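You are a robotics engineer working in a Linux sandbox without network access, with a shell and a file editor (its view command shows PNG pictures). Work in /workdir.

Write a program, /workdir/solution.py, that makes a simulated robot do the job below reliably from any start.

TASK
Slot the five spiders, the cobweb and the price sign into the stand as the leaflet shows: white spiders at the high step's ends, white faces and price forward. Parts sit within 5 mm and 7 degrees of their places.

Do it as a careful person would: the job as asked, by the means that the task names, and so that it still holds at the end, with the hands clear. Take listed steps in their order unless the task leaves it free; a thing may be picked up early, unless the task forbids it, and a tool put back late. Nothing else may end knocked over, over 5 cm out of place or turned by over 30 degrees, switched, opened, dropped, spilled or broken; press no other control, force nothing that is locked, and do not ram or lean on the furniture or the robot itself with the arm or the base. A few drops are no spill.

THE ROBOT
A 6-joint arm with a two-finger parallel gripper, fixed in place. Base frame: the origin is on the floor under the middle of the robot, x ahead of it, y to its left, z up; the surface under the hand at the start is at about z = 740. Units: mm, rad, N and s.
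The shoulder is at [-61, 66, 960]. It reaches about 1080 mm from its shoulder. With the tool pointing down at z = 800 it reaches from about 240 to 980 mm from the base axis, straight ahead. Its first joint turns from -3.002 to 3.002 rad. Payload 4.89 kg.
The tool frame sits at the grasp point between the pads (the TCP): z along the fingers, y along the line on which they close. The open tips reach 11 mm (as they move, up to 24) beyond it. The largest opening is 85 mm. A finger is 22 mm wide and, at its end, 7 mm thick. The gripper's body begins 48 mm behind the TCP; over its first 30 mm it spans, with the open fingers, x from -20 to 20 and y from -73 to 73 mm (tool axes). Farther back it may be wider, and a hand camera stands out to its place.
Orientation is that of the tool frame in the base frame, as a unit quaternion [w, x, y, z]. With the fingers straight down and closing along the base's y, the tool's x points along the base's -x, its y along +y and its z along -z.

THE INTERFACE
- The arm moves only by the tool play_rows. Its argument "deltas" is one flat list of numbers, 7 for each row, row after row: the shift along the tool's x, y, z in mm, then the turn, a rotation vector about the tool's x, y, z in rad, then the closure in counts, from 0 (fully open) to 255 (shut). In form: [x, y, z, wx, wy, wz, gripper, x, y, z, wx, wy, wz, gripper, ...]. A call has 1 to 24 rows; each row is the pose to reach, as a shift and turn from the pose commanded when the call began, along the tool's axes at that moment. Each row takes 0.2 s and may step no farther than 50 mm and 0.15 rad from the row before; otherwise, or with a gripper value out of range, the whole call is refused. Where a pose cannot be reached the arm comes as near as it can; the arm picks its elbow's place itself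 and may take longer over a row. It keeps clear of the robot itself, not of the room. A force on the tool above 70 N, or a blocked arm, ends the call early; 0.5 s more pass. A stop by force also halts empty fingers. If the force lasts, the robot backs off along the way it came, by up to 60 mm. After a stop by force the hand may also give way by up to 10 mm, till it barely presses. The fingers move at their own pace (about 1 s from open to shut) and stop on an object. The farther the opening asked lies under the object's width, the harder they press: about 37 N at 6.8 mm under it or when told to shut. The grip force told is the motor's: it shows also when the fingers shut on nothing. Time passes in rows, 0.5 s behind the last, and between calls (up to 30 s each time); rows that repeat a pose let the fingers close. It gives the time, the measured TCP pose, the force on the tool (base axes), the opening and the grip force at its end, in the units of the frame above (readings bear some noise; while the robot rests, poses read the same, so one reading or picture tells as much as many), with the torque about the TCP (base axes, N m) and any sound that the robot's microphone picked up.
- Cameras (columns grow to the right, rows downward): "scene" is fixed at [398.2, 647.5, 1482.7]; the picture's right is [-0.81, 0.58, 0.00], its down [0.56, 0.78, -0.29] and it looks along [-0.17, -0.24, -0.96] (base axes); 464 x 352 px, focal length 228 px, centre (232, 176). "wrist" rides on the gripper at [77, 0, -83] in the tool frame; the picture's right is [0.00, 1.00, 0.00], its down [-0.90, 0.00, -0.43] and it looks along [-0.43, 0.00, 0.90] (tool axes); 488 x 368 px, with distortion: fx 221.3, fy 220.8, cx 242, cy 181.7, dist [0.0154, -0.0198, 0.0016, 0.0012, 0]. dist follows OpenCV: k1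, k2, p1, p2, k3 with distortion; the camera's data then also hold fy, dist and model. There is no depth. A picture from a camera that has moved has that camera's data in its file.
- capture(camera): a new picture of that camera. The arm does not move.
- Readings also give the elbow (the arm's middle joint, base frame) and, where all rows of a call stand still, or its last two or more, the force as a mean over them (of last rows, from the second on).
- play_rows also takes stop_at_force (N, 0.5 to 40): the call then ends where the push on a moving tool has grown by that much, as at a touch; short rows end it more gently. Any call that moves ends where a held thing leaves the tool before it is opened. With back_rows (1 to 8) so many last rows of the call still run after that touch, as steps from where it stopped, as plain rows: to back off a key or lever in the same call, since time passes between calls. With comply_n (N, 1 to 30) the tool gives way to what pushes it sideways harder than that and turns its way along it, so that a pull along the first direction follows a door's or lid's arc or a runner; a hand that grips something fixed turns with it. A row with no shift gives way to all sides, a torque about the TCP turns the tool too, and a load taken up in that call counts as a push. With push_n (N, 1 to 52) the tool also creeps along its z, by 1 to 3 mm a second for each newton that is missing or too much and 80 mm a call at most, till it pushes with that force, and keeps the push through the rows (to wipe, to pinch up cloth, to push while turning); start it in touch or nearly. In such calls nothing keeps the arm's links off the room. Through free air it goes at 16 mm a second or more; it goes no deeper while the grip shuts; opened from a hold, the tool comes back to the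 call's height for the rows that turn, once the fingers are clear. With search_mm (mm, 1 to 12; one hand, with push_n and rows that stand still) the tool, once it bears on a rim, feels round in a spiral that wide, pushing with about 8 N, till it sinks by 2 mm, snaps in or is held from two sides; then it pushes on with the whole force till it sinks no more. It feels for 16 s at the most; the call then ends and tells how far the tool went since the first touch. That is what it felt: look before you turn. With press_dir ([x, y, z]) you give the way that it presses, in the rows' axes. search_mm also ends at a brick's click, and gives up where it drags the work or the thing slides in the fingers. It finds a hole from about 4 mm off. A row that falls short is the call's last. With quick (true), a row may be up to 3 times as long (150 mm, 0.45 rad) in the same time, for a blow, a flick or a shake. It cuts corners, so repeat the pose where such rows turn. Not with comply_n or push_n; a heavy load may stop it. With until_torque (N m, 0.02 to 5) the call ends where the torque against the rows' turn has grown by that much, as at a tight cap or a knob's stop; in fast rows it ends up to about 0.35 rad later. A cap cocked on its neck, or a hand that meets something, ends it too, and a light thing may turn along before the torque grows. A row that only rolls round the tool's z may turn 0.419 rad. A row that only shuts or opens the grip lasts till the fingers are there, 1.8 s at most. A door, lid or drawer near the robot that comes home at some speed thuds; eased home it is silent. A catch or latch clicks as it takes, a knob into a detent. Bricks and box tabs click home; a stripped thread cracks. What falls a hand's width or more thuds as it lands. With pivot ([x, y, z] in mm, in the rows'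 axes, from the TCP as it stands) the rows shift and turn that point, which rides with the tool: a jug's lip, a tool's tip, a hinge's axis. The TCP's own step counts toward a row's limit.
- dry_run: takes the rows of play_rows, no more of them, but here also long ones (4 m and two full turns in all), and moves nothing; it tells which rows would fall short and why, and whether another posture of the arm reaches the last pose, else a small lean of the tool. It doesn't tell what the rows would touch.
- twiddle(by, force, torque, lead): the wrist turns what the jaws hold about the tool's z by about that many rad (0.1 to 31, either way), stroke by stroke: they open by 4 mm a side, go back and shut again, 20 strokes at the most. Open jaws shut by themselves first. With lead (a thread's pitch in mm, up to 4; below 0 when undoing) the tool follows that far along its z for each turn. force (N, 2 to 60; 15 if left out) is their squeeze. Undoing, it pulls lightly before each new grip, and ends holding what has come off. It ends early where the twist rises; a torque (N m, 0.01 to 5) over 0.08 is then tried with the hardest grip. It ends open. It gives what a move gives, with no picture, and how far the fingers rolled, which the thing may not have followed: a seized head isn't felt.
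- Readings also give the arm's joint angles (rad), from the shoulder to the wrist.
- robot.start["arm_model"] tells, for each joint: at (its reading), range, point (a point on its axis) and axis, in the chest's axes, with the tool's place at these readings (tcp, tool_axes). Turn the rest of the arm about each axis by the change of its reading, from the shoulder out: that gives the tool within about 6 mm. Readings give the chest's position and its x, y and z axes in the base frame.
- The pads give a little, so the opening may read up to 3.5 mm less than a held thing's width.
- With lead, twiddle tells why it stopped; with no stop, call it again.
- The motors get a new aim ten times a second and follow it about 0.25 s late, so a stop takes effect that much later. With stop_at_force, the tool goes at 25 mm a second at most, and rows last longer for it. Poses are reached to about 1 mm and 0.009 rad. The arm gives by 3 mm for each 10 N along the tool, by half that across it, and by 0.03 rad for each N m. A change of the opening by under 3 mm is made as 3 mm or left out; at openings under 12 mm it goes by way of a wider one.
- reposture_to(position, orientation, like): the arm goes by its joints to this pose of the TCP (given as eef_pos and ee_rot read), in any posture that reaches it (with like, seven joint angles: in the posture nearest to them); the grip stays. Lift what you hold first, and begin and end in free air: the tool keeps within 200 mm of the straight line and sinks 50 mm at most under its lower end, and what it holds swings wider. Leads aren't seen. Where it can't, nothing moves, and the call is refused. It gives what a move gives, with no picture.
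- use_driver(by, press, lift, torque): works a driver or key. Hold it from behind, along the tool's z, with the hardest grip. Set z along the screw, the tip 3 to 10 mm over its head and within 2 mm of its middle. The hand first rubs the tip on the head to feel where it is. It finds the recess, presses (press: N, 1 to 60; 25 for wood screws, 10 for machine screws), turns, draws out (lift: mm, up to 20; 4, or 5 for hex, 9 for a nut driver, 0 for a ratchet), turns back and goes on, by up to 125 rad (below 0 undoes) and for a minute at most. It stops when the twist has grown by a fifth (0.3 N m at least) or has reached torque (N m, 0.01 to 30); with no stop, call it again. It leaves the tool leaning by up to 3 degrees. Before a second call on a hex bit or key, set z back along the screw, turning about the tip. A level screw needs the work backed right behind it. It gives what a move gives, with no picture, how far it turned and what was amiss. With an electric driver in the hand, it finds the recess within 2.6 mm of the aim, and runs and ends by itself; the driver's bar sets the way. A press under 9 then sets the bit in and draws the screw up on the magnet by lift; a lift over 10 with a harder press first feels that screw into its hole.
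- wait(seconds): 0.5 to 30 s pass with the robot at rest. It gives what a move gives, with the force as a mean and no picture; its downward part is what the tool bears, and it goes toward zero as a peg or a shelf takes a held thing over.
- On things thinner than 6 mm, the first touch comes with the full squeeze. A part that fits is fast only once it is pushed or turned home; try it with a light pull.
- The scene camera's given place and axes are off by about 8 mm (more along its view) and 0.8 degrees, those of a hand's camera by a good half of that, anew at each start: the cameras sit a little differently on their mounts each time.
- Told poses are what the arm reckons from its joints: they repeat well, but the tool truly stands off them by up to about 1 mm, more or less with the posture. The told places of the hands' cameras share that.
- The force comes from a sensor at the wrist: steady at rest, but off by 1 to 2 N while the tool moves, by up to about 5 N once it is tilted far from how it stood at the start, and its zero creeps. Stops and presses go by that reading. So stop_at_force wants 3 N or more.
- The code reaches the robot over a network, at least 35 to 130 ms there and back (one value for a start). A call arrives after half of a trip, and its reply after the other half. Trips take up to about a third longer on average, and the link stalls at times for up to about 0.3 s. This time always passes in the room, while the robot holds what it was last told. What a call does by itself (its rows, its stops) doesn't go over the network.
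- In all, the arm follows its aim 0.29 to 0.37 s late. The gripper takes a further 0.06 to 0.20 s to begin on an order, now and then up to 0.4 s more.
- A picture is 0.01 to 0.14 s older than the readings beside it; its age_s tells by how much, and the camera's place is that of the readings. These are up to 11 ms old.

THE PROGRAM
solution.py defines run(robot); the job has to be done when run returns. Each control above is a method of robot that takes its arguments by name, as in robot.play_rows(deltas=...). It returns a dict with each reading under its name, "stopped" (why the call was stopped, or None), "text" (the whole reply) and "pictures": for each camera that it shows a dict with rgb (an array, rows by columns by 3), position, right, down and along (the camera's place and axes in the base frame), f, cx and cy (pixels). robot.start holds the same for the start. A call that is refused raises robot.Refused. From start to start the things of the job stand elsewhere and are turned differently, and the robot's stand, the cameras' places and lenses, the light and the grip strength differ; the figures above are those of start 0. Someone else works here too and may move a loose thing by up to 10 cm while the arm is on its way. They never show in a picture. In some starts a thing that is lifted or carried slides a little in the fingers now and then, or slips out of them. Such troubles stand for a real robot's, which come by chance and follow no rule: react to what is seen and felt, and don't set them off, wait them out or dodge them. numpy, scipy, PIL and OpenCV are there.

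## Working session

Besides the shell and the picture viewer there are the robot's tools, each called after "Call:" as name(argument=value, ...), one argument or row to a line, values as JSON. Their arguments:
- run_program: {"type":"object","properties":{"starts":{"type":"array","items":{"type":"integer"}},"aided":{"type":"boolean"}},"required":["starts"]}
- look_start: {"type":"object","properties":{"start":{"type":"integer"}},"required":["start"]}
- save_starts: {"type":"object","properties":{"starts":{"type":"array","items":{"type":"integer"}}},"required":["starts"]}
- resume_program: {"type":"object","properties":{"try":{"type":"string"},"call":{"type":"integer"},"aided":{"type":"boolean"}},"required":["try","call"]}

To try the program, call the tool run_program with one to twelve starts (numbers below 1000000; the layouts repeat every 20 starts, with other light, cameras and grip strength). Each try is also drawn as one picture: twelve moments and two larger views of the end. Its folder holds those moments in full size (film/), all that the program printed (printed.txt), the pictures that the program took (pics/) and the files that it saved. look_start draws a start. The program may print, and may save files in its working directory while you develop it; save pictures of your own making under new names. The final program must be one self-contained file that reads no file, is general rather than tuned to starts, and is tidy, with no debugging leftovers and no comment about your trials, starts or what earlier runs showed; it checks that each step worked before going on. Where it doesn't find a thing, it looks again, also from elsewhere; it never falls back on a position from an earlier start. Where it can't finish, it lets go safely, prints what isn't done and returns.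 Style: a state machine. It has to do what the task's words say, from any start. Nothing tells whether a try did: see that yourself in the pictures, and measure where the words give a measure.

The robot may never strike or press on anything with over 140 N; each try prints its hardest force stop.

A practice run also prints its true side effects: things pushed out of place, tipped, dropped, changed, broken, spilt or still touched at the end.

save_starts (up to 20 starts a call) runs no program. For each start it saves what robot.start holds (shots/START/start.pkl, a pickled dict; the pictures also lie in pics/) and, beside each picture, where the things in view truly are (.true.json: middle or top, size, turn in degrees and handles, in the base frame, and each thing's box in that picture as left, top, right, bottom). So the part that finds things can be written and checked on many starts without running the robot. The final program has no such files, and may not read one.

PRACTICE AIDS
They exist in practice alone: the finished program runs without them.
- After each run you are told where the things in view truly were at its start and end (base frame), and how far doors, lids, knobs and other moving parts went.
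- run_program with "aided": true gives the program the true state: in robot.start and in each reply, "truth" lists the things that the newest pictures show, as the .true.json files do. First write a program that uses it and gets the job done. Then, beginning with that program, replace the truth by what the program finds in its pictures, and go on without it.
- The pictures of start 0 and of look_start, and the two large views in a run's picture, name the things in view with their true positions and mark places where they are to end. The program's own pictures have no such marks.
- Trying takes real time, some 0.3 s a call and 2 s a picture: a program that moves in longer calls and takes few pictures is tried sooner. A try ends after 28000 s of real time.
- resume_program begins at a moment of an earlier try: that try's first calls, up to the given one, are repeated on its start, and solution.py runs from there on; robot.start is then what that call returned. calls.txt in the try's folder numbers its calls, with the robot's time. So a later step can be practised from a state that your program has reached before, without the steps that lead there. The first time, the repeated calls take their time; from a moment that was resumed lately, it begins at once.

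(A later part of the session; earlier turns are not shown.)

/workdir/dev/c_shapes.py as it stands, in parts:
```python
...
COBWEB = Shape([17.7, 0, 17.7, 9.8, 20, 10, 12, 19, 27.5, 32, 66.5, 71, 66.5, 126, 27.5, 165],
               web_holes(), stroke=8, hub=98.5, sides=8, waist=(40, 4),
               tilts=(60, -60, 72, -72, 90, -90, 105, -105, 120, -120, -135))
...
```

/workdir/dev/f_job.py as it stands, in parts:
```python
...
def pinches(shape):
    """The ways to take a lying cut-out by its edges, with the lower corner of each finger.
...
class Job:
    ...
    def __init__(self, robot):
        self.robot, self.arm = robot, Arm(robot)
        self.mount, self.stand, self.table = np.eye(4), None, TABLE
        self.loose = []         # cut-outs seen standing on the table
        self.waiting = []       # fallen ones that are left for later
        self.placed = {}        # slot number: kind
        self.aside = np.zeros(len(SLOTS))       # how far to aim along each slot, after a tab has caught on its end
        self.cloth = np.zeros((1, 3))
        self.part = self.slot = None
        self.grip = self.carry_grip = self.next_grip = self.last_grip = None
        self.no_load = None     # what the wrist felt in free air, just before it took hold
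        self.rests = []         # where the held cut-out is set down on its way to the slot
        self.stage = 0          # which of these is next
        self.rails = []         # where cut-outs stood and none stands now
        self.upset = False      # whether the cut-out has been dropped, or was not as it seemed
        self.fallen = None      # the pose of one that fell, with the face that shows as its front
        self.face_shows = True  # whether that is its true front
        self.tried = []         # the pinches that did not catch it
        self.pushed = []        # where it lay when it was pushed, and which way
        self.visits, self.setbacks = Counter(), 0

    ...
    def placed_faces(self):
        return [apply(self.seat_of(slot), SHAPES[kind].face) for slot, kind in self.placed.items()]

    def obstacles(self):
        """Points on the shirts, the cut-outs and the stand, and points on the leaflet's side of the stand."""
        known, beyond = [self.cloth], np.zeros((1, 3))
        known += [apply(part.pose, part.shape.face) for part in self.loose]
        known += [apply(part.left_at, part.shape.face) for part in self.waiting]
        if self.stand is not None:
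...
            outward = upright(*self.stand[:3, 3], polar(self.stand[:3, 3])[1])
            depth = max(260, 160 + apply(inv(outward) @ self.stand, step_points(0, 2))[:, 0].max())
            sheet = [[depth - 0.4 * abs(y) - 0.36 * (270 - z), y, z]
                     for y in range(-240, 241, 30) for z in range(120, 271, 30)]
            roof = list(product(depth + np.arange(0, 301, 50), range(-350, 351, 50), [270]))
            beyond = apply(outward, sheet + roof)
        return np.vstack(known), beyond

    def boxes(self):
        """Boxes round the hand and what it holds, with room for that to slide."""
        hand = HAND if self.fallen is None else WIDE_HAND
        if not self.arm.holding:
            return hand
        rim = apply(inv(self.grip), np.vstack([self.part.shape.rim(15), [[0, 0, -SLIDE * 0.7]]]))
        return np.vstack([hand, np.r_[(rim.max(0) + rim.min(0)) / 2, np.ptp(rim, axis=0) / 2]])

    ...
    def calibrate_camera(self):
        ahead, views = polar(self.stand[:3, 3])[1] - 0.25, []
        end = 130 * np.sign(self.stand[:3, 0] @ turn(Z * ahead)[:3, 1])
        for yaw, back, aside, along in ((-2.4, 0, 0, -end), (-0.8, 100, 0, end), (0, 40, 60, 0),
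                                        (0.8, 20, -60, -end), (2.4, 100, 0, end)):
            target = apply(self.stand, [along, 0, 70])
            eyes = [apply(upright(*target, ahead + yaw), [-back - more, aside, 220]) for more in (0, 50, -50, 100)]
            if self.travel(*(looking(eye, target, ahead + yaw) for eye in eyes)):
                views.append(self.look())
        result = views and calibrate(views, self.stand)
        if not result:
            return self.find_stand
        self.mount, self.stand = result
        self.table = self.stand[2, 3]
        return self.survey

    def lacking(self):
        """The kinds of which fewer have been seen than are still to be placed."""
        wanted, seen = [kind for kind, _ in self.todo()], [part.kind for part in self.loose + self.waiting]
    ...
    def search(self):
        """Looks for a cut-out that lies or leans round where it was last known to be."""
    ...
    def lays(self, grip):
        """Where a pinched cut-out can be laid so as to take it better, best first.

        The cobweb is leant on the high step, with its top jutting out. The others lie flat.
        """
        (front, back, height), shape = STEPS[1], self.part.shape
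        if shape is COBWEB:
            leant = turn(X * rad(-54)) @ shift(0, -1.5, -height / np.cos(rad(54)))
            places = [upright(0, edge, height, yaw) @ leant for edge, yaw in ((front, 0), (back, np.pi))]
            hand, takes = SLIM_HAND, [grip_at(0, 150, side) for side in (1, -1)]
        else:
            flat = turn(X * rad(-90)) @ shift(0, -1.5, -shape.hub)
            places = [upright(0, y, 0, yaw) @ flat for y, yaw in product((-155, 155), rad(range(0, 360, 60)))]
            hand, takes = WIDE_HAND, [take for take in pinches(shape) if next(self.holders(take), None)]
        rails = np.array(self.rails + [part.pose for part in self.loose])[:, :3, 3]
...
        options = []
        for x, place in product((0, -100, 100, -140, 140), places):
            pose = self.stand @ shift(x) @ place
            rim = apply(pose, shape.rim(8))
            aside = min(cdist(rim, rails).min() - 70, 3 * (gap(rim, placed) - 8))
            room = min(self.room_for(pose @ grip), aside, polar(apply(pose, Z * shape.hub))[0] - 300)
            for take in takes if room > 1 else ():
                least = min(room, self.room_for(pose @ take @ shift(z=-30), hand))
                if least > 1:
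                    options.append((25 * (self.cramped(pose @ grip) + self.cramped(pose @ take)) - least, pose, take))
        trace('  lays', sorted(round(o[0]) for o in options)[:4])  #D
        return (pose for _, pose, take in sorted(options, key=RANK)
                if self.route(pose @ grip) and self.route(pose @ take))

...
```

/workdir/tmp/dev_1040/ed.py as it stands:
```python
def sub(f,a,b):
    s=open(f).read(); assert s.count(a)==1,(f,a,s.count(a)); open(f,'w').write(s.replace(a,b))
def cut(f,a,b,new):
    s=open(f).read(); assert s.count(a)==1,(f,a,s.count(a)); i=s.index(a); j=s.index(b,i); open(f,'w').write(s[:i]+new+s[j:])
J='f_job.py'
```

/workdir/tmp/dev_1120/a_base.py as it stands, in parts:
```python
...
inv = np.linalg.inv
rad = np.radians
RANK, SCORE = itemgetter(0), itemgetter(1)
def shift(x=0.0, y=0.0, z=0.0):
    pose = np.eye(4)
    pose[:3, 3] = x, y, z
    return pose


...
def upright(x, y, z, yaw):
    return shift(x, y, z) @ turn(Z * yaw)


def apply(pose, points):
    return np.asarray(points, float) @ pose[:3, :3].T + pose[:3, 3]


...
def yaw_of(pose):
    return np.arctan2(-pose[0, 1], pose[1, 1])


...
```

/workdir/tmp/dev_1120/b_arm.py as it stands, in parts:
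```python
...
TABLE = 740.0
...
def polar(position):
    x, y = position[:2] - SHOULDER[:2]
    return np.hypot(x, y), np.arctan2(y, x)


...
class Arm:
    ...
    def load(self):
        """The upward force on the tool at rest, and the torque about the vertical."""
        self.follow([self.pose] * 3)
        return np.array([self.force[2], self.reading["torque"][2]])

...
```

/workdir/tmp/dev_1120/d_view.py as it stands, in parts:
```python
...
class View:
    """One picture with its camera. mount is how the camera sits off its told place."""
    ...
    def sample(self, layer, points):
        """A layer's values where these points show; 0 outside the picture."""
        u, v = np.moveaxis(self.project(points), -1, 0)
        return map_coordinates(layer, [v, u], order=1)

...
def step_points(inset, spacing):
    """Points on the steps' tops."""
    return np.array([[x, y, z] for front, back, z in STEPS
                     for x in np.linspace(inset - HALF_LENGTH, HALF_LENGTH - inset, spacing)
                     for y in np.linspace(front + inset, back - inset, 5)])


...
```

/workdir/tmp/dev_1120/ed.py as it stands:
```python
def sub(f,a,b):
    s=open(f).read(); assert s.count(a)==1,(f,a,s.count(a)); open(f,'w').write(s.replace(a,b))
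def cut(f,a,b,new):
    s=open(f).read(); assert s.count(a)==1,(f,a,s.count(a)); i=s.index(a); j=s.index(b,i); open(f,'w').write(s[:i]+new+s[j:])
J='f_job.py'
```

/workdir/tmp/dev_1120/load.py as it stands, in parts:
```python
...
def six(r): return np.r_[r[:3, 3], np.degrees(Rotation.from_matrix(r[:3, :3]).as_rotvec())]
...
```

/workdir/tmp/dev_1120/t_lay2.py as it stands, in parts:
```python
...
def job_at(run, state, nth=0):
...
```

View /workdir/tmp/a.png

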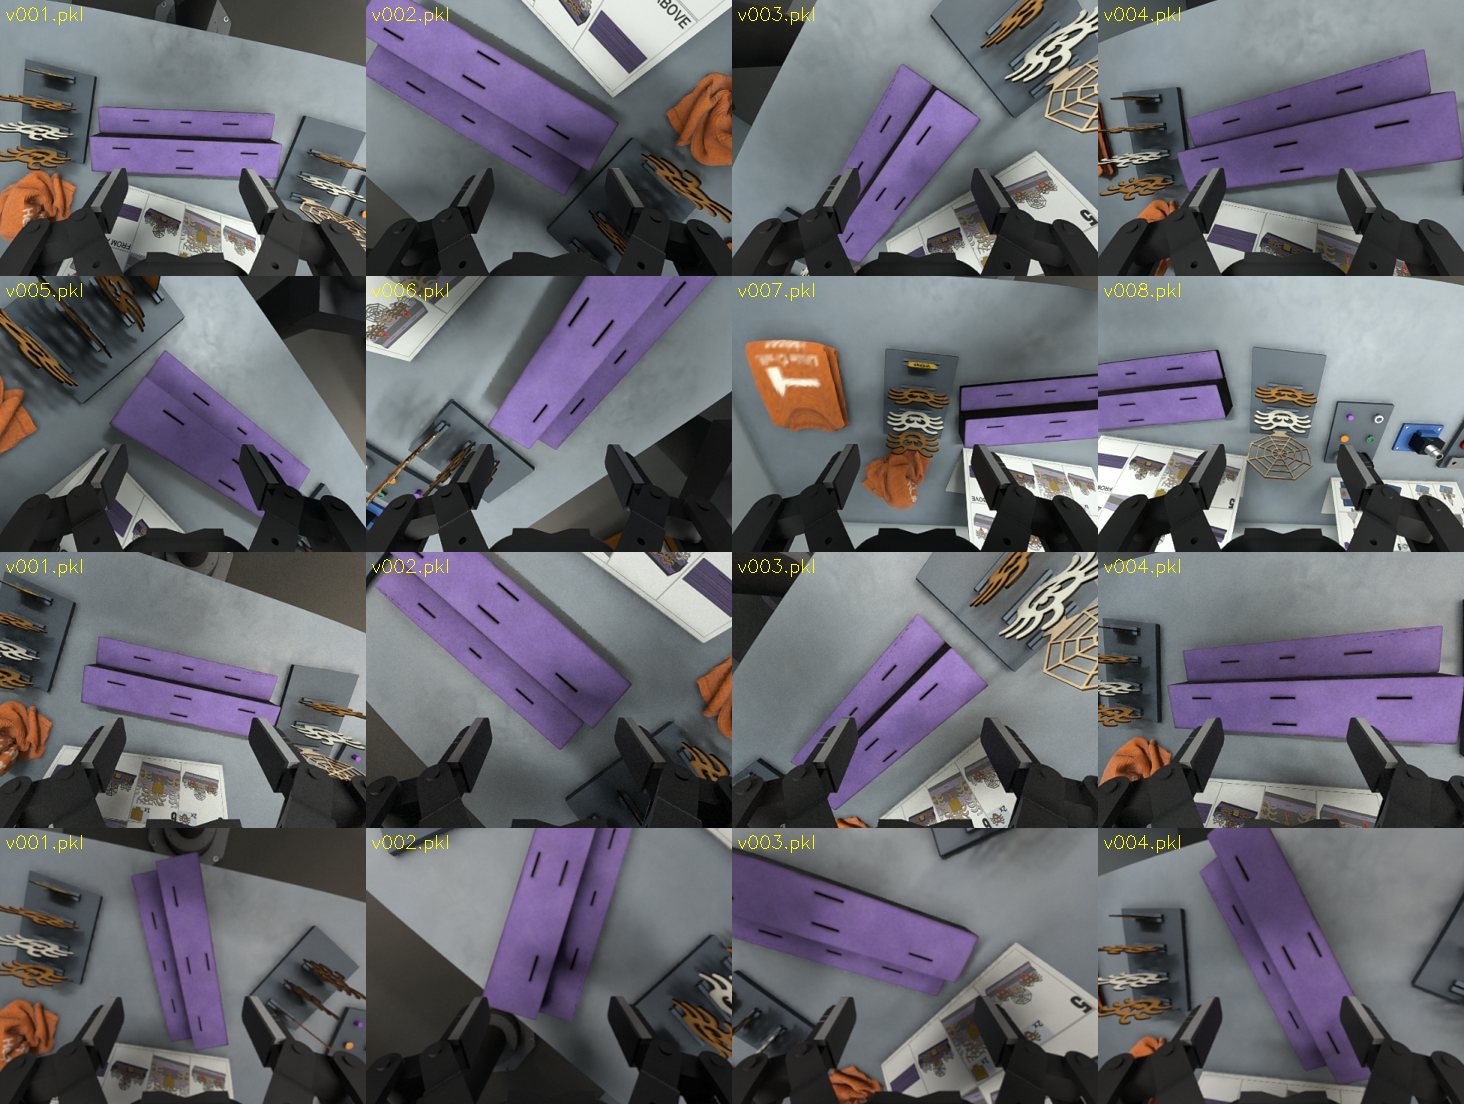

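```bash
cd /workdir/dev; cat load.py; grep -n "def spot_cloth" -A16 *.py | grep -v "^t_" | cut -c1-160; cat a_base.py | sed -n 1,80p; python - <<'E'
import pickle,glob,json,numpy as np,re
L={}
for f in sorted(glob.glob('../runs/*/v00[1-8].pkl')):
    s=int(re.search(r'start(\d+)',f).group(1))
    if s in L: continue
    try: d=pickle.load(open(f,'rb'))
    except Exception: continue
    t=d.get('truth') or []
    a=[x for x in t if x['name']=='spider leaflet']; b=[x for x in t if 'stand' in x['name'] and 'stepped' in x['name']]
    if a and b: L[s]=(a[0]['centre'][:2],a[0]['yaw'],b[0]['centre'][:2],b[0]['yaw'])
for s in sorted(L,key=lambda s:(s%20,s)): print(s%20,s,L[s])
pickle.dump(L,open('leaf.pkl','wb'))
E
```

```text
import pickle,time,sys,json,glob
exec(''.join(open(f).read() for f in ['a_base.py','b_arm.py','c_shapes.py','d_view.py','e_parts.py','f_job.py']))
trace=print
np.set_printoptions(suppress=True,precision=2,linewidth=200)
L=lambda s,n: pickle.load(open(f'../runs/009_start{s}/{n}.pkl','rb'))
KIND={'brown display spider':'brown spider','white display spider':'white spider','cobweb cutout':'cobweb','price sign':'price sign'}
def tpose(t,z=753): return upright(*t['centre'][:2], z, rad(t['yaw']))
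def six(r): return np.r_[r[:3, 3], np.degrees(Rotation.from_matrix(r[:3, :3]).as_rotvec())]
def rect(v,P,xr=(-75,75),zr=(-5,110),res=0.25,y=-1.5):
    xs,zs=np.meshgrid(np.arange(*xr,res),np.arange(zr[1],zr[0],-res))
    uv=v.project(apply(P,np.stack([xs,0*xs+y,zs],-1))).astype(np.float32)
    return cv2.remap(np.clip(v.rgb-8,0,255).astype(np.uint8),uv[...,0],uv[...,1],cv2.INTER_CUBIC)
def overlay(im,shape,xr=(-75,75),zr=(-5,110),res=0.25):
    im=np.ascontiguousarray(im); cs,_=cv2.findContours(shape.mask,cv2.RETR_LIST,cv2.CHAIN_APPROX_NONE)
    for c in cs:
        p=c[:,0]/4+[shape.LEFT,shape.BOTTOM]; q=np.column_stack([(p[:,0]-xr[0])/res,(zr[1]-p[:,1])/res])
        cv2.polylines(im,[np.int32(np.round(q))],True,(0,255,255),1)
    return im
d_view.py:172:def spot_cloth(view, table):
d_view.py-173-    """Points within the orange shirts that a picture shows. One with many creases is taken for a heap."""
d_view.py-174-    cloth = cv2.morphologyEx(np.uint8(view.red > 0.55), cv2.MORPH_CLOSE, np.ones((3, 3)))
d_view.py-175-    count, shirts = cv2.connectedComponents(cv2.morphologyEx(cloth, cv2.MORPH_OPEN, np.ones((17, 17))))
d_view.py-176-    creases = np.hypot(*np.gradient(np.log(cv2.GaussianBlur(view.rgb[..., 0], (0, 0), 1))))
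d_view.py-177-    points = [np.zeros((0, 3))]
d_view.py-178-    for shirt in (shirts == number for number in range(1, count)):
d_view.py-179-        base = view.on_level(10 * np.argwhere(shirt[::10, ::10].T), table + 45) - Z * 20
d_view.py-180-        layers = ((1, 0), (0.85, 30), (0.65, 60), (0.35, 85)) if np.median(creases[shirt]) > 0.019 else [(1, 0)]
d_view.py-181-        points += [base * share + base.mean(0) * (1 - share) + Z * height for share, height in layers]
d_view.py-182-    return np.vstack(points)
d_view.py-183-
d_view.py-184-
d_view.py-185-def calibrate(views, stand):
d_view.py-186-    """Fits the camera's mount and the stand's pose to slots seen from many sides.
d_view.py-187-
d_view.py-188-    Gives both, or None if the pictures do not agree.
"""Slots five spiders, a cobweb and a price sign into a stepped stand, in the leaflet's order.

Lengths are in mm, angles in rad, poses are 4x4 matrices in the base frame. The stand and the
cut-outs share one convention: x to the right seen from the front, y to the back, z up.
"""
from collections import Counter
from contextlib import suppress
from functools import lru_cache
from itertools import chain, islice, product
from operator import itemgetter

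import cv2
import numpy as np
from scipy.ndimage import grey_closing, map_coordinates, maximum_filter1d, uniform_filter, uniform_filter1d
from scipy.optimize import least_squares, minimize
from scipy.spatial.distance import cdist
from scipy.spatial.transform import Rotation
from scipy.stats import siegelslopes

# ---------------------------------------------------------------- geometry

X, Y, Z = np.eye(3)
inv = np.linalg.inv
rad = np.radians
RANK, SCORE = itemgetter(0), itemgetter(1)


def shift(x=0.0, y=0.0, z=0.0):
    pose = np.eye(4)
    pose[:3, 3] = x, y, z
    return pose


def turn(vector):
    pose = np.eye(4)
    pose[:3, :3] = cv2.Rodrigues(np.array(vector, float))[0]
    return pose


def upright(x, y, z, yaw):
    return shift(x, y, z) @ turn(Z * yaw)


def apply(pose, points):
    return np.asarray(points, float) @ pose[:3, :3].T + pose[:3, 3]


def gap(points, others):
    """How near two sets of points come, seen from above."""
    return cdist(points[:, :2], others[:, :2]).min()


def yaw_of(pose):
    return np.arctan2(-pose[0, 1], pose[1, 1])


def wrap(angle):
    return (angle + np.pi) % (2 * np.pi) - np.pi


def attitude(yaw, tilt=0.0, lean=0.0):
    """The tool pointing down, then tilted in the plane of its pads and leant across it."""
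    return turn(Z * yaw) @ turn(X * lean) @ turn(Y * (np.pi - tilt))


def angles_of(pose):
    yaw, lean = yaw_of(pose), np.arcsin(pose[2, 1])
    along = attitude(yaw, 0, lean)[:3, :3].T @ pose[:3, 2]
    return np.array([yaw, np.arctan2(-along[0], along[2]), lean])


0 0 ([526.0, 704.0], -66.0, [332.0, 474.0], 124.0)
0 20 ([526.0, 704.0], -66.0, [332.0, 474.0], 124.0)
0 40 ([526.0, 704.0], -66.0, [332.0, 474.0], 124.0)
0 60 ([526.0, 704.0], -66.0, [332.0, 474.0], 124.0)
0 80 ([526.0, 704.0], -66.0, [332.0, 474.0], 124.0)
0 100 ([526.0, 704.0], -66.0, [332.0, 474.0], 124.0)
0 120 ([526.0, 704.0], -66.0, [332.0, 474.0], 124.0)
0 200 ([526.0, 704.0], -66.0, [332.0, 474.0], 124.0)
1 1 ([588.0, 496.0], -52.0, [389.0, 326.0], 128.0)
1 41 ([588.0, 496.0], -52.0, [389.0, 326.0], 128.0)
1 61 ([588.0, 496.0], -52.0, [389.0, 326.0], 128.0)
1 101 ([588.0, 496.0], -52.0, [389.0, 326.0], 128.0)
1 121 ([588.0, 496.0], -52.0, [389.0, 326.0], 128.0)
1 201 ([588.0, 496.0], -52.0, [389.0, 326.0], 128.0)
2 2 ([578.0, 843.0], -31.0, [395.0, 618.0], -34.0)
2 22 ([578.0, 843.0], -31.0, [395.0, 618.0], -34.0)
2 42 ([578.0, 843.0], -31.0, [395.0, 618.0], -34.0)
2 62 ([578.0, 843.0], -31.0, [395.0, 618.0], -34.0)
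2 82 ([578.0, 843.0], -31.0, [395.0, 618.0], -34.0)
2 102 ([578.0, 843.0], -31.0, [395.0, 618.0], -34.0)
2 122 ([578.0, 843.0], -31.0, [395.0, 618.0], -34.0)
2 202 ([578.0, 843.0], -31.0, [395.0, 618.0], -34.0)
3 3 ([598.0, 676.0], -51.0, [335.0, 406.0], 42.0)
3 23 ([598.0, 676.0], -51.0, [335.0, 406.0], 42.0)
3 43 ([598.0, 676.0], -51.0, [335.0, 406.0], 42.0)
3 63 ([598.0, 676.0], -51.0, [335.0, 406.0], 42.0)
3 103 ([598.0, 676.0], -51.0, [335.0, 406.0], 42.0)
3 203 ([598.0, 676.0], -51.0, [335.0, 406.0], 42.0)
4 4 ([590.0, 656.0], -35.0, [395.0, 449.0], -43.0)
4 24 ([590.0, 656.0], -35.0, [395.0, 449.0], -43.0)
4 84 ([590.0, 656.0], -35.0, [395.0, 449.0], -43.0)
4 104 ([590.0, 656.0], -35.0, [395.0, 449.0], -43.0)
4 124 ([590.0, 656.0], -35.0, [395.0, 449.0], -43.0)
4 224 ([590.0, 656.0], -35.0, [395.0, 449.0], -43.0)
5 5 ([504.0, 766.0], -36.0, [331.0, 401.0], -146.0)
5 45 ([504.0, 766.0], -36.0, [331.0, 401.0], -146.0)
5 65 ([504.0, 766.0], -36.0, [331.0, 401.0], -146.0)
5 205 ([504.0, 766.0], -36.0, [331.0, 401.0], -146.0)
5 225 ([504.0, 766.0], -36.0, [331.0, 401.0], -146.0)
6 6 ([745.0, 660.0], -32.0, [510.0, 456.0], -48.0)
6 26 ([745.0, 660.0], -32.0, [510.0, 456.0], -48.0)
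6 86 ([745.0, 660.0], -32.0, [510.0, 456.0], -48.0)
6 106 ([745.0, 660.0], -32.0, [510.0, 456.0], -48.0)
6 206 ([745.0, 660.0], -32.0, [510.0, 456.0], -48.0)
6 226 ([745.0, 660.0], -32.0, [510.0, 456.0], -48.0)
7 7 ([650.0, 752.0], -52.0, [410.0, 505.0], 102.0)
7 47 ([650.0, 752.0], -52.0, [410.0, 505.0], 102.0)
7 67 ([650.0, 752.0], -52.0, [410.0, 505.0], 102.0)
7 127 ([650.0, 752.0], -52.0, [410.0, 505.0], 102.0)
7 207 ([650.0, 752.0], -52.0, [410.0, 505.0], 102.0)
7 227 ([650.0, 752.0], -52.0, [410.0, 505.0], 102.0)
8 8 ([673.0, 787.0], -44.0, [408.0, 556.0], 78.0)
8 28 ([673.0, 787.0], -44.0, [408.0, 556.0], 78.0)
8 88 ([673.0, 787.0], -44.0, [408.0, 556.0], 78.0)
8 208 ([673.0, 787.0], -44.0, [408.0, 556.0], 78.0)
8 228 ([673.0, 787.0], -44.0, [408.0, 556.0], 78.0)
9 9 ([489.0, 722.0], -53.0, [290.0, 418.0], -6.0)
9 29 ([489.0, 722.0], -53.0, [290.0, 418.0], -6.0)
9 69 ([489.0, 722.0], -53.0, [290.0, 418.0], -6.0)
9 89 ([489.0, 722.0], -53.0, [290.0, 418.0], -6.0)
9 129 ([489.0, 722.0], -53.0, [290.0, 418.0], -6.0)
9 209 ([489.0, 722.0], -53.0, [290.0, 418.0], -6.0)
9 229 ([489.0, 722.0], -53.0, [290.0, 418.0], -6.0)
10 10 ([816.0, 175.0], -95.0, [476.0, 168.0], -147.0)
10 30 ([816.0, 175.0], -95.0, [476.0, 168.0], -147.0)
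10 90 ([816.0, 175.0], -95.0, [476.0, 168.0], -147.0)
10 130 ([816.0, 175.0], -95.0, [476.0, 168.0], -147.0)
10 210 ([816.0, 175.0], -95.0, [476.0, 168.0], -147.0)
10 230 ([816.0, 175.0], -95.0, [476.0, 168.0], -147.0)
11 11 ([774.0, 677.0], -63.0, [561.0, 499.0], -39.0)
11 51 ([774.0, 677.0], -63.0, [561.0, 499.0], -39.0)
11 71 ([774.0, 677.0], -63.0, [561.0, 499.0], -39.0)
11 211 ([774.0, 677.0], -63.0, [561.0, 499.0], -39.0)
11 231 ([774.0, 677.0], -63.0, [561.0, 499.0], -39.0)
12 32 ([603.0, 719.0], -38.0, [387.0, 426.0], -172.0)
12 212 ([603.0, 719.0], -38.0, [387.0, 426.0], -172.0)
12 232 ([603.0, 719.0], -38.0, [387.0, 426.0], -172.0)
13 13 ([561.0, 702.0], -36.0, [324.0, 506.0], -40.0)
13 33 ([561.0, 702.0], -36.0, [324.0, 506.0], -40.0)
13 53 ([561.0, 702.0], -36.0, [324.0, 506.0], -40.0)
13 73 ([561.0, 702.0], -36.0, [324.0, 506.0], -40.0)
13 213 ([561.0, 702.0], -36.0, [324.0, 506.0], -40.0)
13 233 ([561.0, 702.0], -36.0, [324.0, 506.0], -40.0)
14 34 ([581.0, 683.0], -41.0, [378.0, 347.0], 53.0)
14 74 ([581.0, 683.0], -41.0, [378.0, 347.0], 53.0)
14 214 ([581.0, 683.0], -41.0, [378.0, 347.0], 53.0)
14 234 ([581.0, 683.0], -41.0, [378.0, 347.0], 53.0)
15 35 ([586.0, 756.0], -46.0, [385.0, 470.0], 12.0)
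15 95 ([586.0, 756.0], -46.0, [385.0, 470.0], 12.0)
15 215 ([586.0, 756.0], -46.0, [385.0, 470.0], 12.0)
15 235 ([586.0, 756.0], -46.0, [385.0, 470.0], 12.0)
15 1015 ([586.0, 756.0], -46.0, [385.0, 470.0], 12.0)
16 16 ([486.0, 591.0], -53.0, [313.0, 383.0], -36.0)
16 36 ([486.0, 591.0], -53.0, [313.0, 383.0], -36.0)
16 76 ([486.0, 591.0], -53.0, [313.0, 383.0], -36.0)
16 136 ([486.0, 591.0], -53.0, [313.0, 383.0], -36.0)
16 216 ([486.0, 591.0], -53.0, [313.0, 383.0], -36.0)
16 236 ([486.0, 591.0], -53.0, [313.0, 383.0], -36.0)
17 37 ([479.0, 788.0], -32.0, [358.0, 520.0], -48.0)
17 77 ([479.0, 788.0], -32.0, [358.0, 520.0], -48.0)
17 217 ([479.0, 788.0], -32.0, [358.0, 520.0], -48.0)
17 237 ([479.0, 788.0], -32.0, [358.0, 520.0], -48.0)
18 38 ([645.0, 725.0], -43.0, [380.0, 492.0], 68.0)
18 218 ([645.0, 725.0], -43.0, [380.0, 492.0], 68.0)
18 238 ([645.0, 725.0], -43.0, [380.0, 492.0], 68.0)
19 39 ([587.0, 703.0], -28.0, [351.0, 427.0], -7.0)
19 219 ([587.0, 703.0], -28.0, [351.0, 427.0], -7.0)
```

```bash
cd /workdir/dev; cat > t_leaf.py <<'E'
exec(open('load.py').read())
import re
LF={s%20:v for s,v in pickle.load(open('leaf.pkl','rb')).items()}
def fit_leaflet(views, stand, K=2.0, C=0.15):
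    xs, ys = np.arange(-330, 331, 10.0), np.arange(120, 400, 2.0)
    grid = np.stack([*np.meshgrid(xs, ys, indexing="ij"), np.zeros((len(xs), len(ys)))], -1)
    layers = [np.where((view.light > 50) & (np.abs(view.red) + np.abs(view.blue) < 0.4), np.log(view.light) + K*(view.red - view.blue), np.nan) for view in views]
    best = (0, None)
    for yaw in polar(stand[:3, 3])[1] + rad(np.arange(-115, -64.9, 1.0)):
        pose = upright(*stand[:3, 3], yaw)
        paper = np.array([view.sample(layer, apply(pose, grid)) for view, layer in zip(views, layers)])
        paper[paper == 0] = np.nan
        edge = np.nansum(np.clip(paper[..., 3:] - paper[..., :-3], -C, C), 0) / C
        match = uniform_filter1d(edge, 42, axis=0, mode="constant")
        i, j = np.unravel_index(match.argmax(), match.shape)
        best = max(best, (match[i, j], pose @ shift(xs[i] - 5, ys[j] + 3)), key=RANK)
    return best
if __name__=='__main__':
  for run in sorted(glob.glob(sys.argv[1])):
    s=int(re.search(r'start(\d+)',run).group(1))
    ds=[pickle.load(open(run+'/v%03d.pkl'%k,'rb')) for k in range(2,9)]
    d=ds[-1]
    views=[View(x['pic'],d['mount']) for x in ds]
    t=time.time(); sc,p=fit_leaflet(views[:int(sys.argv[2])],d['stand'])
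    c,yaw,_,_=LF[s%20]; T=upright(*c,740,rad(yaw))@shift(y=-96.5)
    print(s,s%20,round(sc,2),six(inv(T)@p)[[0,1,5]],'rel',six(inv(upright(*d['stand'][:3,3],polar(d['stand'][:3,3])[1]-np.pi/2))@T)[[0,1,5]].round(),round(time.time()-t,1),flush=True)
E
(python t_leaf.py '../runs/06[23]_*' 7 > /tmp/l7.txt &) ; python t_leaf.py '../runs/06[23]_*' 5; sleep 8; cat /tmp/l7.txt
```

```text
1045 5 1.41 [5.01 2.07 0.92] rel [-65. 302.  -2.] 0.5
1048 8 2.54 [-4.81  0.58 -0.04] rel [ 82. 243. -12.] 0.4
1049 9 1.32 [6.53 4.28 0.26] rel [-11. 275. -24.] 0.5
1050 10 2.3 [-6.96  4.75  1.96] rel [ 77. 231. -27.] 0.5
1051 11 2.77 [-9.71  2.57 -1.12] rel [ -5. 184. -18.] 0.4
1052 12 1.9 [ 3.83  4.16 -1.62] rel [ -9. 267.  -0.] 0.4
1053 13 2.93 [6.69 2.1  0.46] rel [106. 188.  -8.] 0.3
1054 14 2.03 [-5.67  2.65 -0.47] rel [-74. 289.   1.] 0.4
1055 15 1.54 [0.78 4.09 0.26] rel [-17. 255. -11.] 0.4
1056 16 2.88 [6.49 2.27 0.44] rel [ -4. 178. -19.] 0.3
1057 17 2.53 [2.15 2.4  1.05] rel [-34. 197.  -2.] 0.3
1058 18 2.42 [ 0.22  3.8  -0.03] rel [ 79. 245. -10.] 0.3
1059 19 1.76 [-3.13  3.02 -0.23] rel [ 51. 265.   6.] 0.5
1060 0 0.76 [348.5   37.66  11.19] rel [ -3. 217. -36.] 0.4
1061 1 3.42 [-0.89  1.88 -0.43] rel [  6. 166.  -7.] 0.4
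1062 2 3.1 [ 3.41 -0.3   0.47] rel [ 48. 190.  -2.] 0.5
1063 3 1.79 [ 8.26  3.88 -0.01] rel [ 40. 278. -17.] 0.5
1064 4 2.81 [ 2.03 -0.23  0.36] rel [ 36. 187.   2.] 0.5
1065 5 1.54 [ 3.24  2.24 -0.92] rel [-62. 302.  -2.] 0.5
1066 6 2.22 [-3.24  0.13 -0.68] rel [ 44. 217.  13.] 0.4
1067 7 2.13 [-5.12  1.42 -0.73] rel [ 28. 247. -17.] 0.3
1068 8 2.5 [-5.41  1.88 -0.02] rel [ 82. 241. -12.] 0.3
1069 9 1.66 [ 2.74  6.25 -0.93] rel [-13. 274. -24.] 0.4
1070 10 2.23 [13.24  2.11  2.  ] rel [ 77. 233. -27.] 0.3
1045 5 2.45 [ 0.29  3.26 -0.08] rel [-65. 302.  -2.] 0.6
1048 8 3.83 [-4.81  0.58 -0.04] rel [ 82. 243. -12.] 0.6
1049 9 2.25 [6.53 4.28 0.26] rel [-11. 275. -24.] 0.7
1050 10 3.11 [-6.9   2.75  1.96] rel [ 77. 231. -27.] 0.6
1051 11 4.25 [4.11 4.27 0.88] rel [ -5. 184. -18.] 0.7
1052 12 3.26 [ 3.83  4.16 -1.62] rel [ -9. 267.  -0.] 0.6
1053 13 4.39 [6.69 2.1  0.46] rel [106. 188.  -8.] 0.6
1054 14 3.33 [-5.67  2.65 -0.47] rel [-74. 289.   1.] 0.6
1055 15 2.61 [0.79 2.09 0.26] rel [-17. 255. -11.] 0.7
1056 16 4.46 [6.49 2.27 0.44] rel [ -4. 178. -19.] 0.6
1057 17 4.11 [2.15 2.4  1.05] rel [-34. 197.  -2.] 0.6
1058 18 3.62 [ 0.22  3.8  -0.03] rel [ 79. 245. -10.] 0.6
1059 19 3.15 [2.33 2.44 0.77] rel [ 51. 265.   6.] 0.7
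1060 0 1.02 [-144.8  -204.62   34.19] rel [ -3. 217. -36.] 0.6
1061 1 5.21 [-0.89  1.88 -0.43] rel [  6. 166.  -7.] 0.7
1062 2 4.75 [ 3.41 -0.3   0.47] rel [ 48. 190.  -2.] 0.6
1063 3 2.87 [ 8.26  5.88 -0.01] rel [ 40. 278. -17.] 0.7
1064 4 4.5 [ 2.03 -0.23  0.36] rel [ 36. 187.   2.] 0.5
1065 5 2.74 [ 3.24  2.24 -0.92] rel [-62. 302.  -2.] 0.6
1066 6 3.97 [-3.24  0.13 -0.68] rel [ 44. 217.  13.] 0.6
1067 7 3.45 [0.6  0.52 0.27] rel [ 28. 247. -17.] 0.5
1068 8 3.84 [-5.41  3.88 -0.02] rel [ 82. 241. -12.] 0.5
1069 9 2.95 [-1.63  6.1   0.07] rel [-13. 274. -24.] 0.6
1070 10 3.14 [-6.75  1.41  2.  ] rel [ 77. 233. -27.] 0.5
```

```bash
cd /workdir/dev; sed -n 160,172p d_view.py; cat > /tmp/p4.py <<'E'
from ed import *
sub('d_view.py','''def calibrate(views, stand):''','''def fit_leaflet(views, stand):
    """The pose of the leaflet's foot behind the stand, where grey table ends and warm white begins. None if unseen."""
    xs, ys = np.arange(-330, 331, 10.0), np.arange(120, 400, 2.0)
    grid = np.stack([*np.meshgrid(xs, ys, indexing="ij"), np.zeros((len(xs), len(ys)))], -1)
    layers = [np.where((view.light > 50) & (np.abs(view.red) + np.abs(view.blue) < 0.4),
                       np.log(view.light) + 2 * (view.red - view.blue), np.nan) for view in views]
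    best = (1.1, None)
    for yaw in polar(stand[:3, 3])[1] + rad(np.arange(-135, -44)):
        pose = upright(*stand[:3, 3], yaw)
        paper = np.array([view.sample(layer, apply(pose, grid)) for view, layer in zip(views, layers)])
        paper[paper == 0] = np.nan
        edge = np.nansum(np.clip((paper[..., 3:] - paper[..., :-3]) / 0.15, -1, 1), 0)
        match = uniform_filter1d(edge, 42, axis=0, mode="constant")
        i, j = np.unravel_index(match.argmax(), match.shape)
        best = max(best, (match[i, j], pose @ shift(xs[i] - 5, ys[j])), key=RANK)
    trace('  leaflet', round(best[0], 2), best[1] is not None and (apply(best[1], Y * 96.5), np.degrees(yaw_of(best[1]))))  #D
    return best[1]


def calibrate(views, stand):''')
cut(J,'''    def obstacles(self):''','''    def boxes(self):''','''    def far_side(self):
        """Points on the leaflet, which gets a wide berth till it has been seen, and on a roof over what is behind it."""
        foot, berth, places = self.leaflet, 0.0, product(range(-210, 211, 21), range(0, 270, 19))
        if foot is None:
            outward = upright(*self.stand[:3, 3], polar(self.stand[:3, 3])[1] - np.pi / 2)
            foot = outward @ shift(y=63 + max(100, *apply(inv(outward) @ self.stand, step_points(0, 2))[:, 1]))
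            berth, places = 0.4, product(range(-240, 241, 30), range(120, 271, 30))
        sheet = [[x, 0.36 * z - berth * abs(x), z] for x, z in places]
        return apply(foot, sheet), apply(foot, list(product(range(-350, 351, 50), range(97, 400, 50), [270])))

    def obstacles(self):
        """Points on what is known to be in the way, and points on the far side that are best kept away from."""
        known, beyond = [self.cloth], [np.zeros(3)]
        known += [apply(part.pose, part.shape.face) for part in self.loose]
        known += [apply(part.left_at, part.shape.face) for part in self.waiting]
        if self.stand is not None:
            beyond = self.far_side()
            known += [apply(self.stand, step_points(0, 25)), *self.placed_faces()]
            known += [] if self.leaflet is None else [beyond[0]]
        return np.vstack(known), np.vstack(beyond)

''')
sub(J,'''        self.mount, self.stand, self.table = np.eye(4), None, TABLE
''','''        self.mount, self.stand, self.leaflet, self.table = np.eye(4), None, None, TABLE
''')
sub(J,'''        self.table = self.stand[2, 3]
''','''        self.table = self.stand[2, 3]
        for view in views:
            view.mount = self.mount
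        self.leaflet = fit_leaflet(views, self.stand)
''')
sub(J,'''        placed = np.vstack([np.zeros(3), *self.placed_faces()])
''','''        placed = np.vstack([self.far_side()[0], *self.placed_faces()])
''')
E
PYTHONPATH=. python /tmp/p4.py; grep -n "^def calibrate" -A32 d_view.py
cat > t_y.py <<'E'
__name__='x'
exec(open('t_lay2.py').read())
import re
trace=lambda *a:None
seen=set()
for run in sorted(glob.glob('../runs/06[238]_*')):
    s=int(re.search(r'start(\d+)',run).group(1))
    if s%20 in seen or (s%20)%2!=int(sys.argv[1]): continue
    seen.add(s%20)
    j=job_at(run.split('/')[-1],'carry',0)
    ds=[pickle.load(open(run+'/v%03d.pkl'%k,'rb')) for k in range(2,7)]
    j.leaflet=fit_leaflet([View(x['pic'],j.mount) for x in ds],j.stand)
    out=[]
    got=[]
    trace=lambda *a: got.append(a[1]) if a[0]=='  lays' else None
    for g in pinches(COBWEB): j.lays(g)
    trace=lambda *a:None
    print(s%20,j.leaflet is not None,[g[0] if g else None for g in got],flush=True)
E
python t_y.py 0 > /tmp/y0.txt & python t_y.py 1 > /tmp/y1.txt; wait; echo "(60, -60, 72, -72, 90, -90, 105, -105, 120, -120, -135)"; cat /tmp/y0.txt /tmp/y1.txt | sort -n
```

```text
def spot_stand(view):
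    """Roughly where the largest purple patch of a picture lies; None if there is none."""
    count, labels, stats, _ = cv2.connectedComponentsWithStats(
        cv2.morphologyEx(np.uint8(view.purple > 0.5), cv2.MORPH_CLOSE, np.ones((7, 7))))
    if count < 2:
        return None
    v, u = np.nonzero(labels == 1 + stats[1:, 4].argmax())
    points = view.on_level(np.column_stack([u, v]), TABLE + 45)
    middle, size, _ = cv2.minAreaRect(np.float32(points[:, :2]))
    return np.r_[middle, TABLE] if 150 < max(size) < 550 else None


def spot_cloth(view, table):
204:def calibrate(views, stand):
205-    """Fits the camera's mount and the stand's pose to slots seen from many sides.
206-
207-    Gives both, or None if the pictures do not agree.
208-    """
209-    values = np.r_[np.zeros(6), stand[:3, 3], yaw_of(stand)]
210-
211-    def unpack(values):
212-        for view in views:
213-            view.mount = shift(*values[:3]) @ turn(values[3:6])
214-        return views[0].mount, upright(*values[6:])
215-
216-    def errors(values):
217-        places = apply(unpack(values)[1], MARKS)
218-        misses = [view.project(places[slot]) - pixel for view, slot, pixel in seen]
219-        return np.r_[np.ravel(misses), values[:3] / 30, values[3:6] * 10, (values[8] - TABLE) / 30]
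220-
221-    for reach in (20, 5, 2):
222-        stand = unpack(values)[1]
223-        seen = [(view, *match) for view in views for match in match_slots(view, stand, reach)]
224-        values = least_squares(errors, values, loss="soft_l1", f_scale=0.3, x_scale="jac").x
225-    trace('cal', len(views), len(seen), np.std(errors(values)).round(2), values.tolist())  #D
226-    agreed = len({id(view) for view, _, _ in seen}) == len(views) > 3 and len(seen) > 2.4 * len(views)
227-    return unpack(values) if agreed else None
228-
229-
(60, -60, 72, -72, 90, -90, 105, -105, 120, -120, -135)
0 True [-5, -27, -5, -27, -5, -5, None, -5, None, -5, None]
1 True [None, -19, None, -7, None, None, None, None, None, None, None]
2 True [None, -13, None, None, None, None, None, None, None, None, None]
3 True [-34, -30, -27, -27, -6, -27, None, -19, None, -9, None]
4 True [None, -16, None, None, None, None, None, None, None, None, None]
5 True [-27, -27, -27, -27, -6, -23, None, -19, None, -9, None]
6 True [None, -30, None, -15, None, None, None, None, None, None, None]
7 True [-34, -30, -27, -27, -6, -27, None, -19, None, -9, None]
8 True [-34, -30, -27, -27, -6, -27, None, -19, None, -9, None]
9 True [-27, -27, -19, -19, -6, -18, None, None, None, None, None]
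10 True [-34, -30, -27, -27, -6, -27, None, -19, None, -9, None]
11 True [None, -24, None, None, None, None, None, None, None, None, None]
12 True [-34, -30, -27, -27, -6, -27, None, -19, None, -9, None]
13 True [None, -26, None, None, None, None, None, None, None, None, None]
14 True [-34, -30, -27, -27, -6, -27, None, -19, None, -9, None]
15 True [-28, -28, -27, -27, -6, -27, None, -19, None, -9, None]
16 True [None, -21, None, None, None, None, None, None, None, None, None]
17 True [None, -30, None, -15, None, None, None, None, None, None, None]
18 True [-34, -30, -27, -27, -6, -27, None, -19, None, -9, None]
19 True [-27, -30, -11, -27, -6, -10, None, -2, None, None, None]
```

```bash
cd /workdir; python - <<'E'
import glob,re
for f in sorted(glob.glob('runs/0[4-7]*/log.txt')):
    L=open(f).read().split('\n'); out=[]
    for i,l in enumerate(L):
        if l.startswith('  propped'):
            st=[x for x in L[:i] if x.startswith('> ')][-1]
            if st.split()[2]!='0': continue
            c=next((k for k in range(i,len(L)) if L[k].startswith('  close')),None)
            if c: out.append((re.search(r'tilt \[\s*([\d.]+)',L[c]).group(1),[x.split()[1] for x in L[c:c+8] if x.startswith('> ')][1:2]))
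    if out: print(f.split('/')[1],out[:4])
E
```

```text
040_start103 [('31.36', ['draw_out'])]
041_start127 [('31.07', ['draw_out'])]
041_start130 [('31.85', ['draw_out'])]
048_start124 [('24.82', ['pinch']), ('24.2', ['pinch']), ('24.2', ['pinch']), ('25.52', ['pinch'])]
049_start124 [('31.67', ['draw_out'])]
054_start209 [('31.88', ['draw_out'])]
057_start218 [('31.63', ['draw_out'])]
064_start225 [('31.28', ['draw_out'])]
064_start229 [('31.87', ['draw_out'])]
064_start231 [('29.52', ['pinch']), ('31.05', ['draw_out']), ('32.3', ['draw_out'])]
065_start231 [('32.08', ['draw_out'])]
071_start233 [('31.8', ['pinch']), ('30.82', ['pinch']), ('31.65', ['pinch']), ('31.87', ['pinch'])]
```

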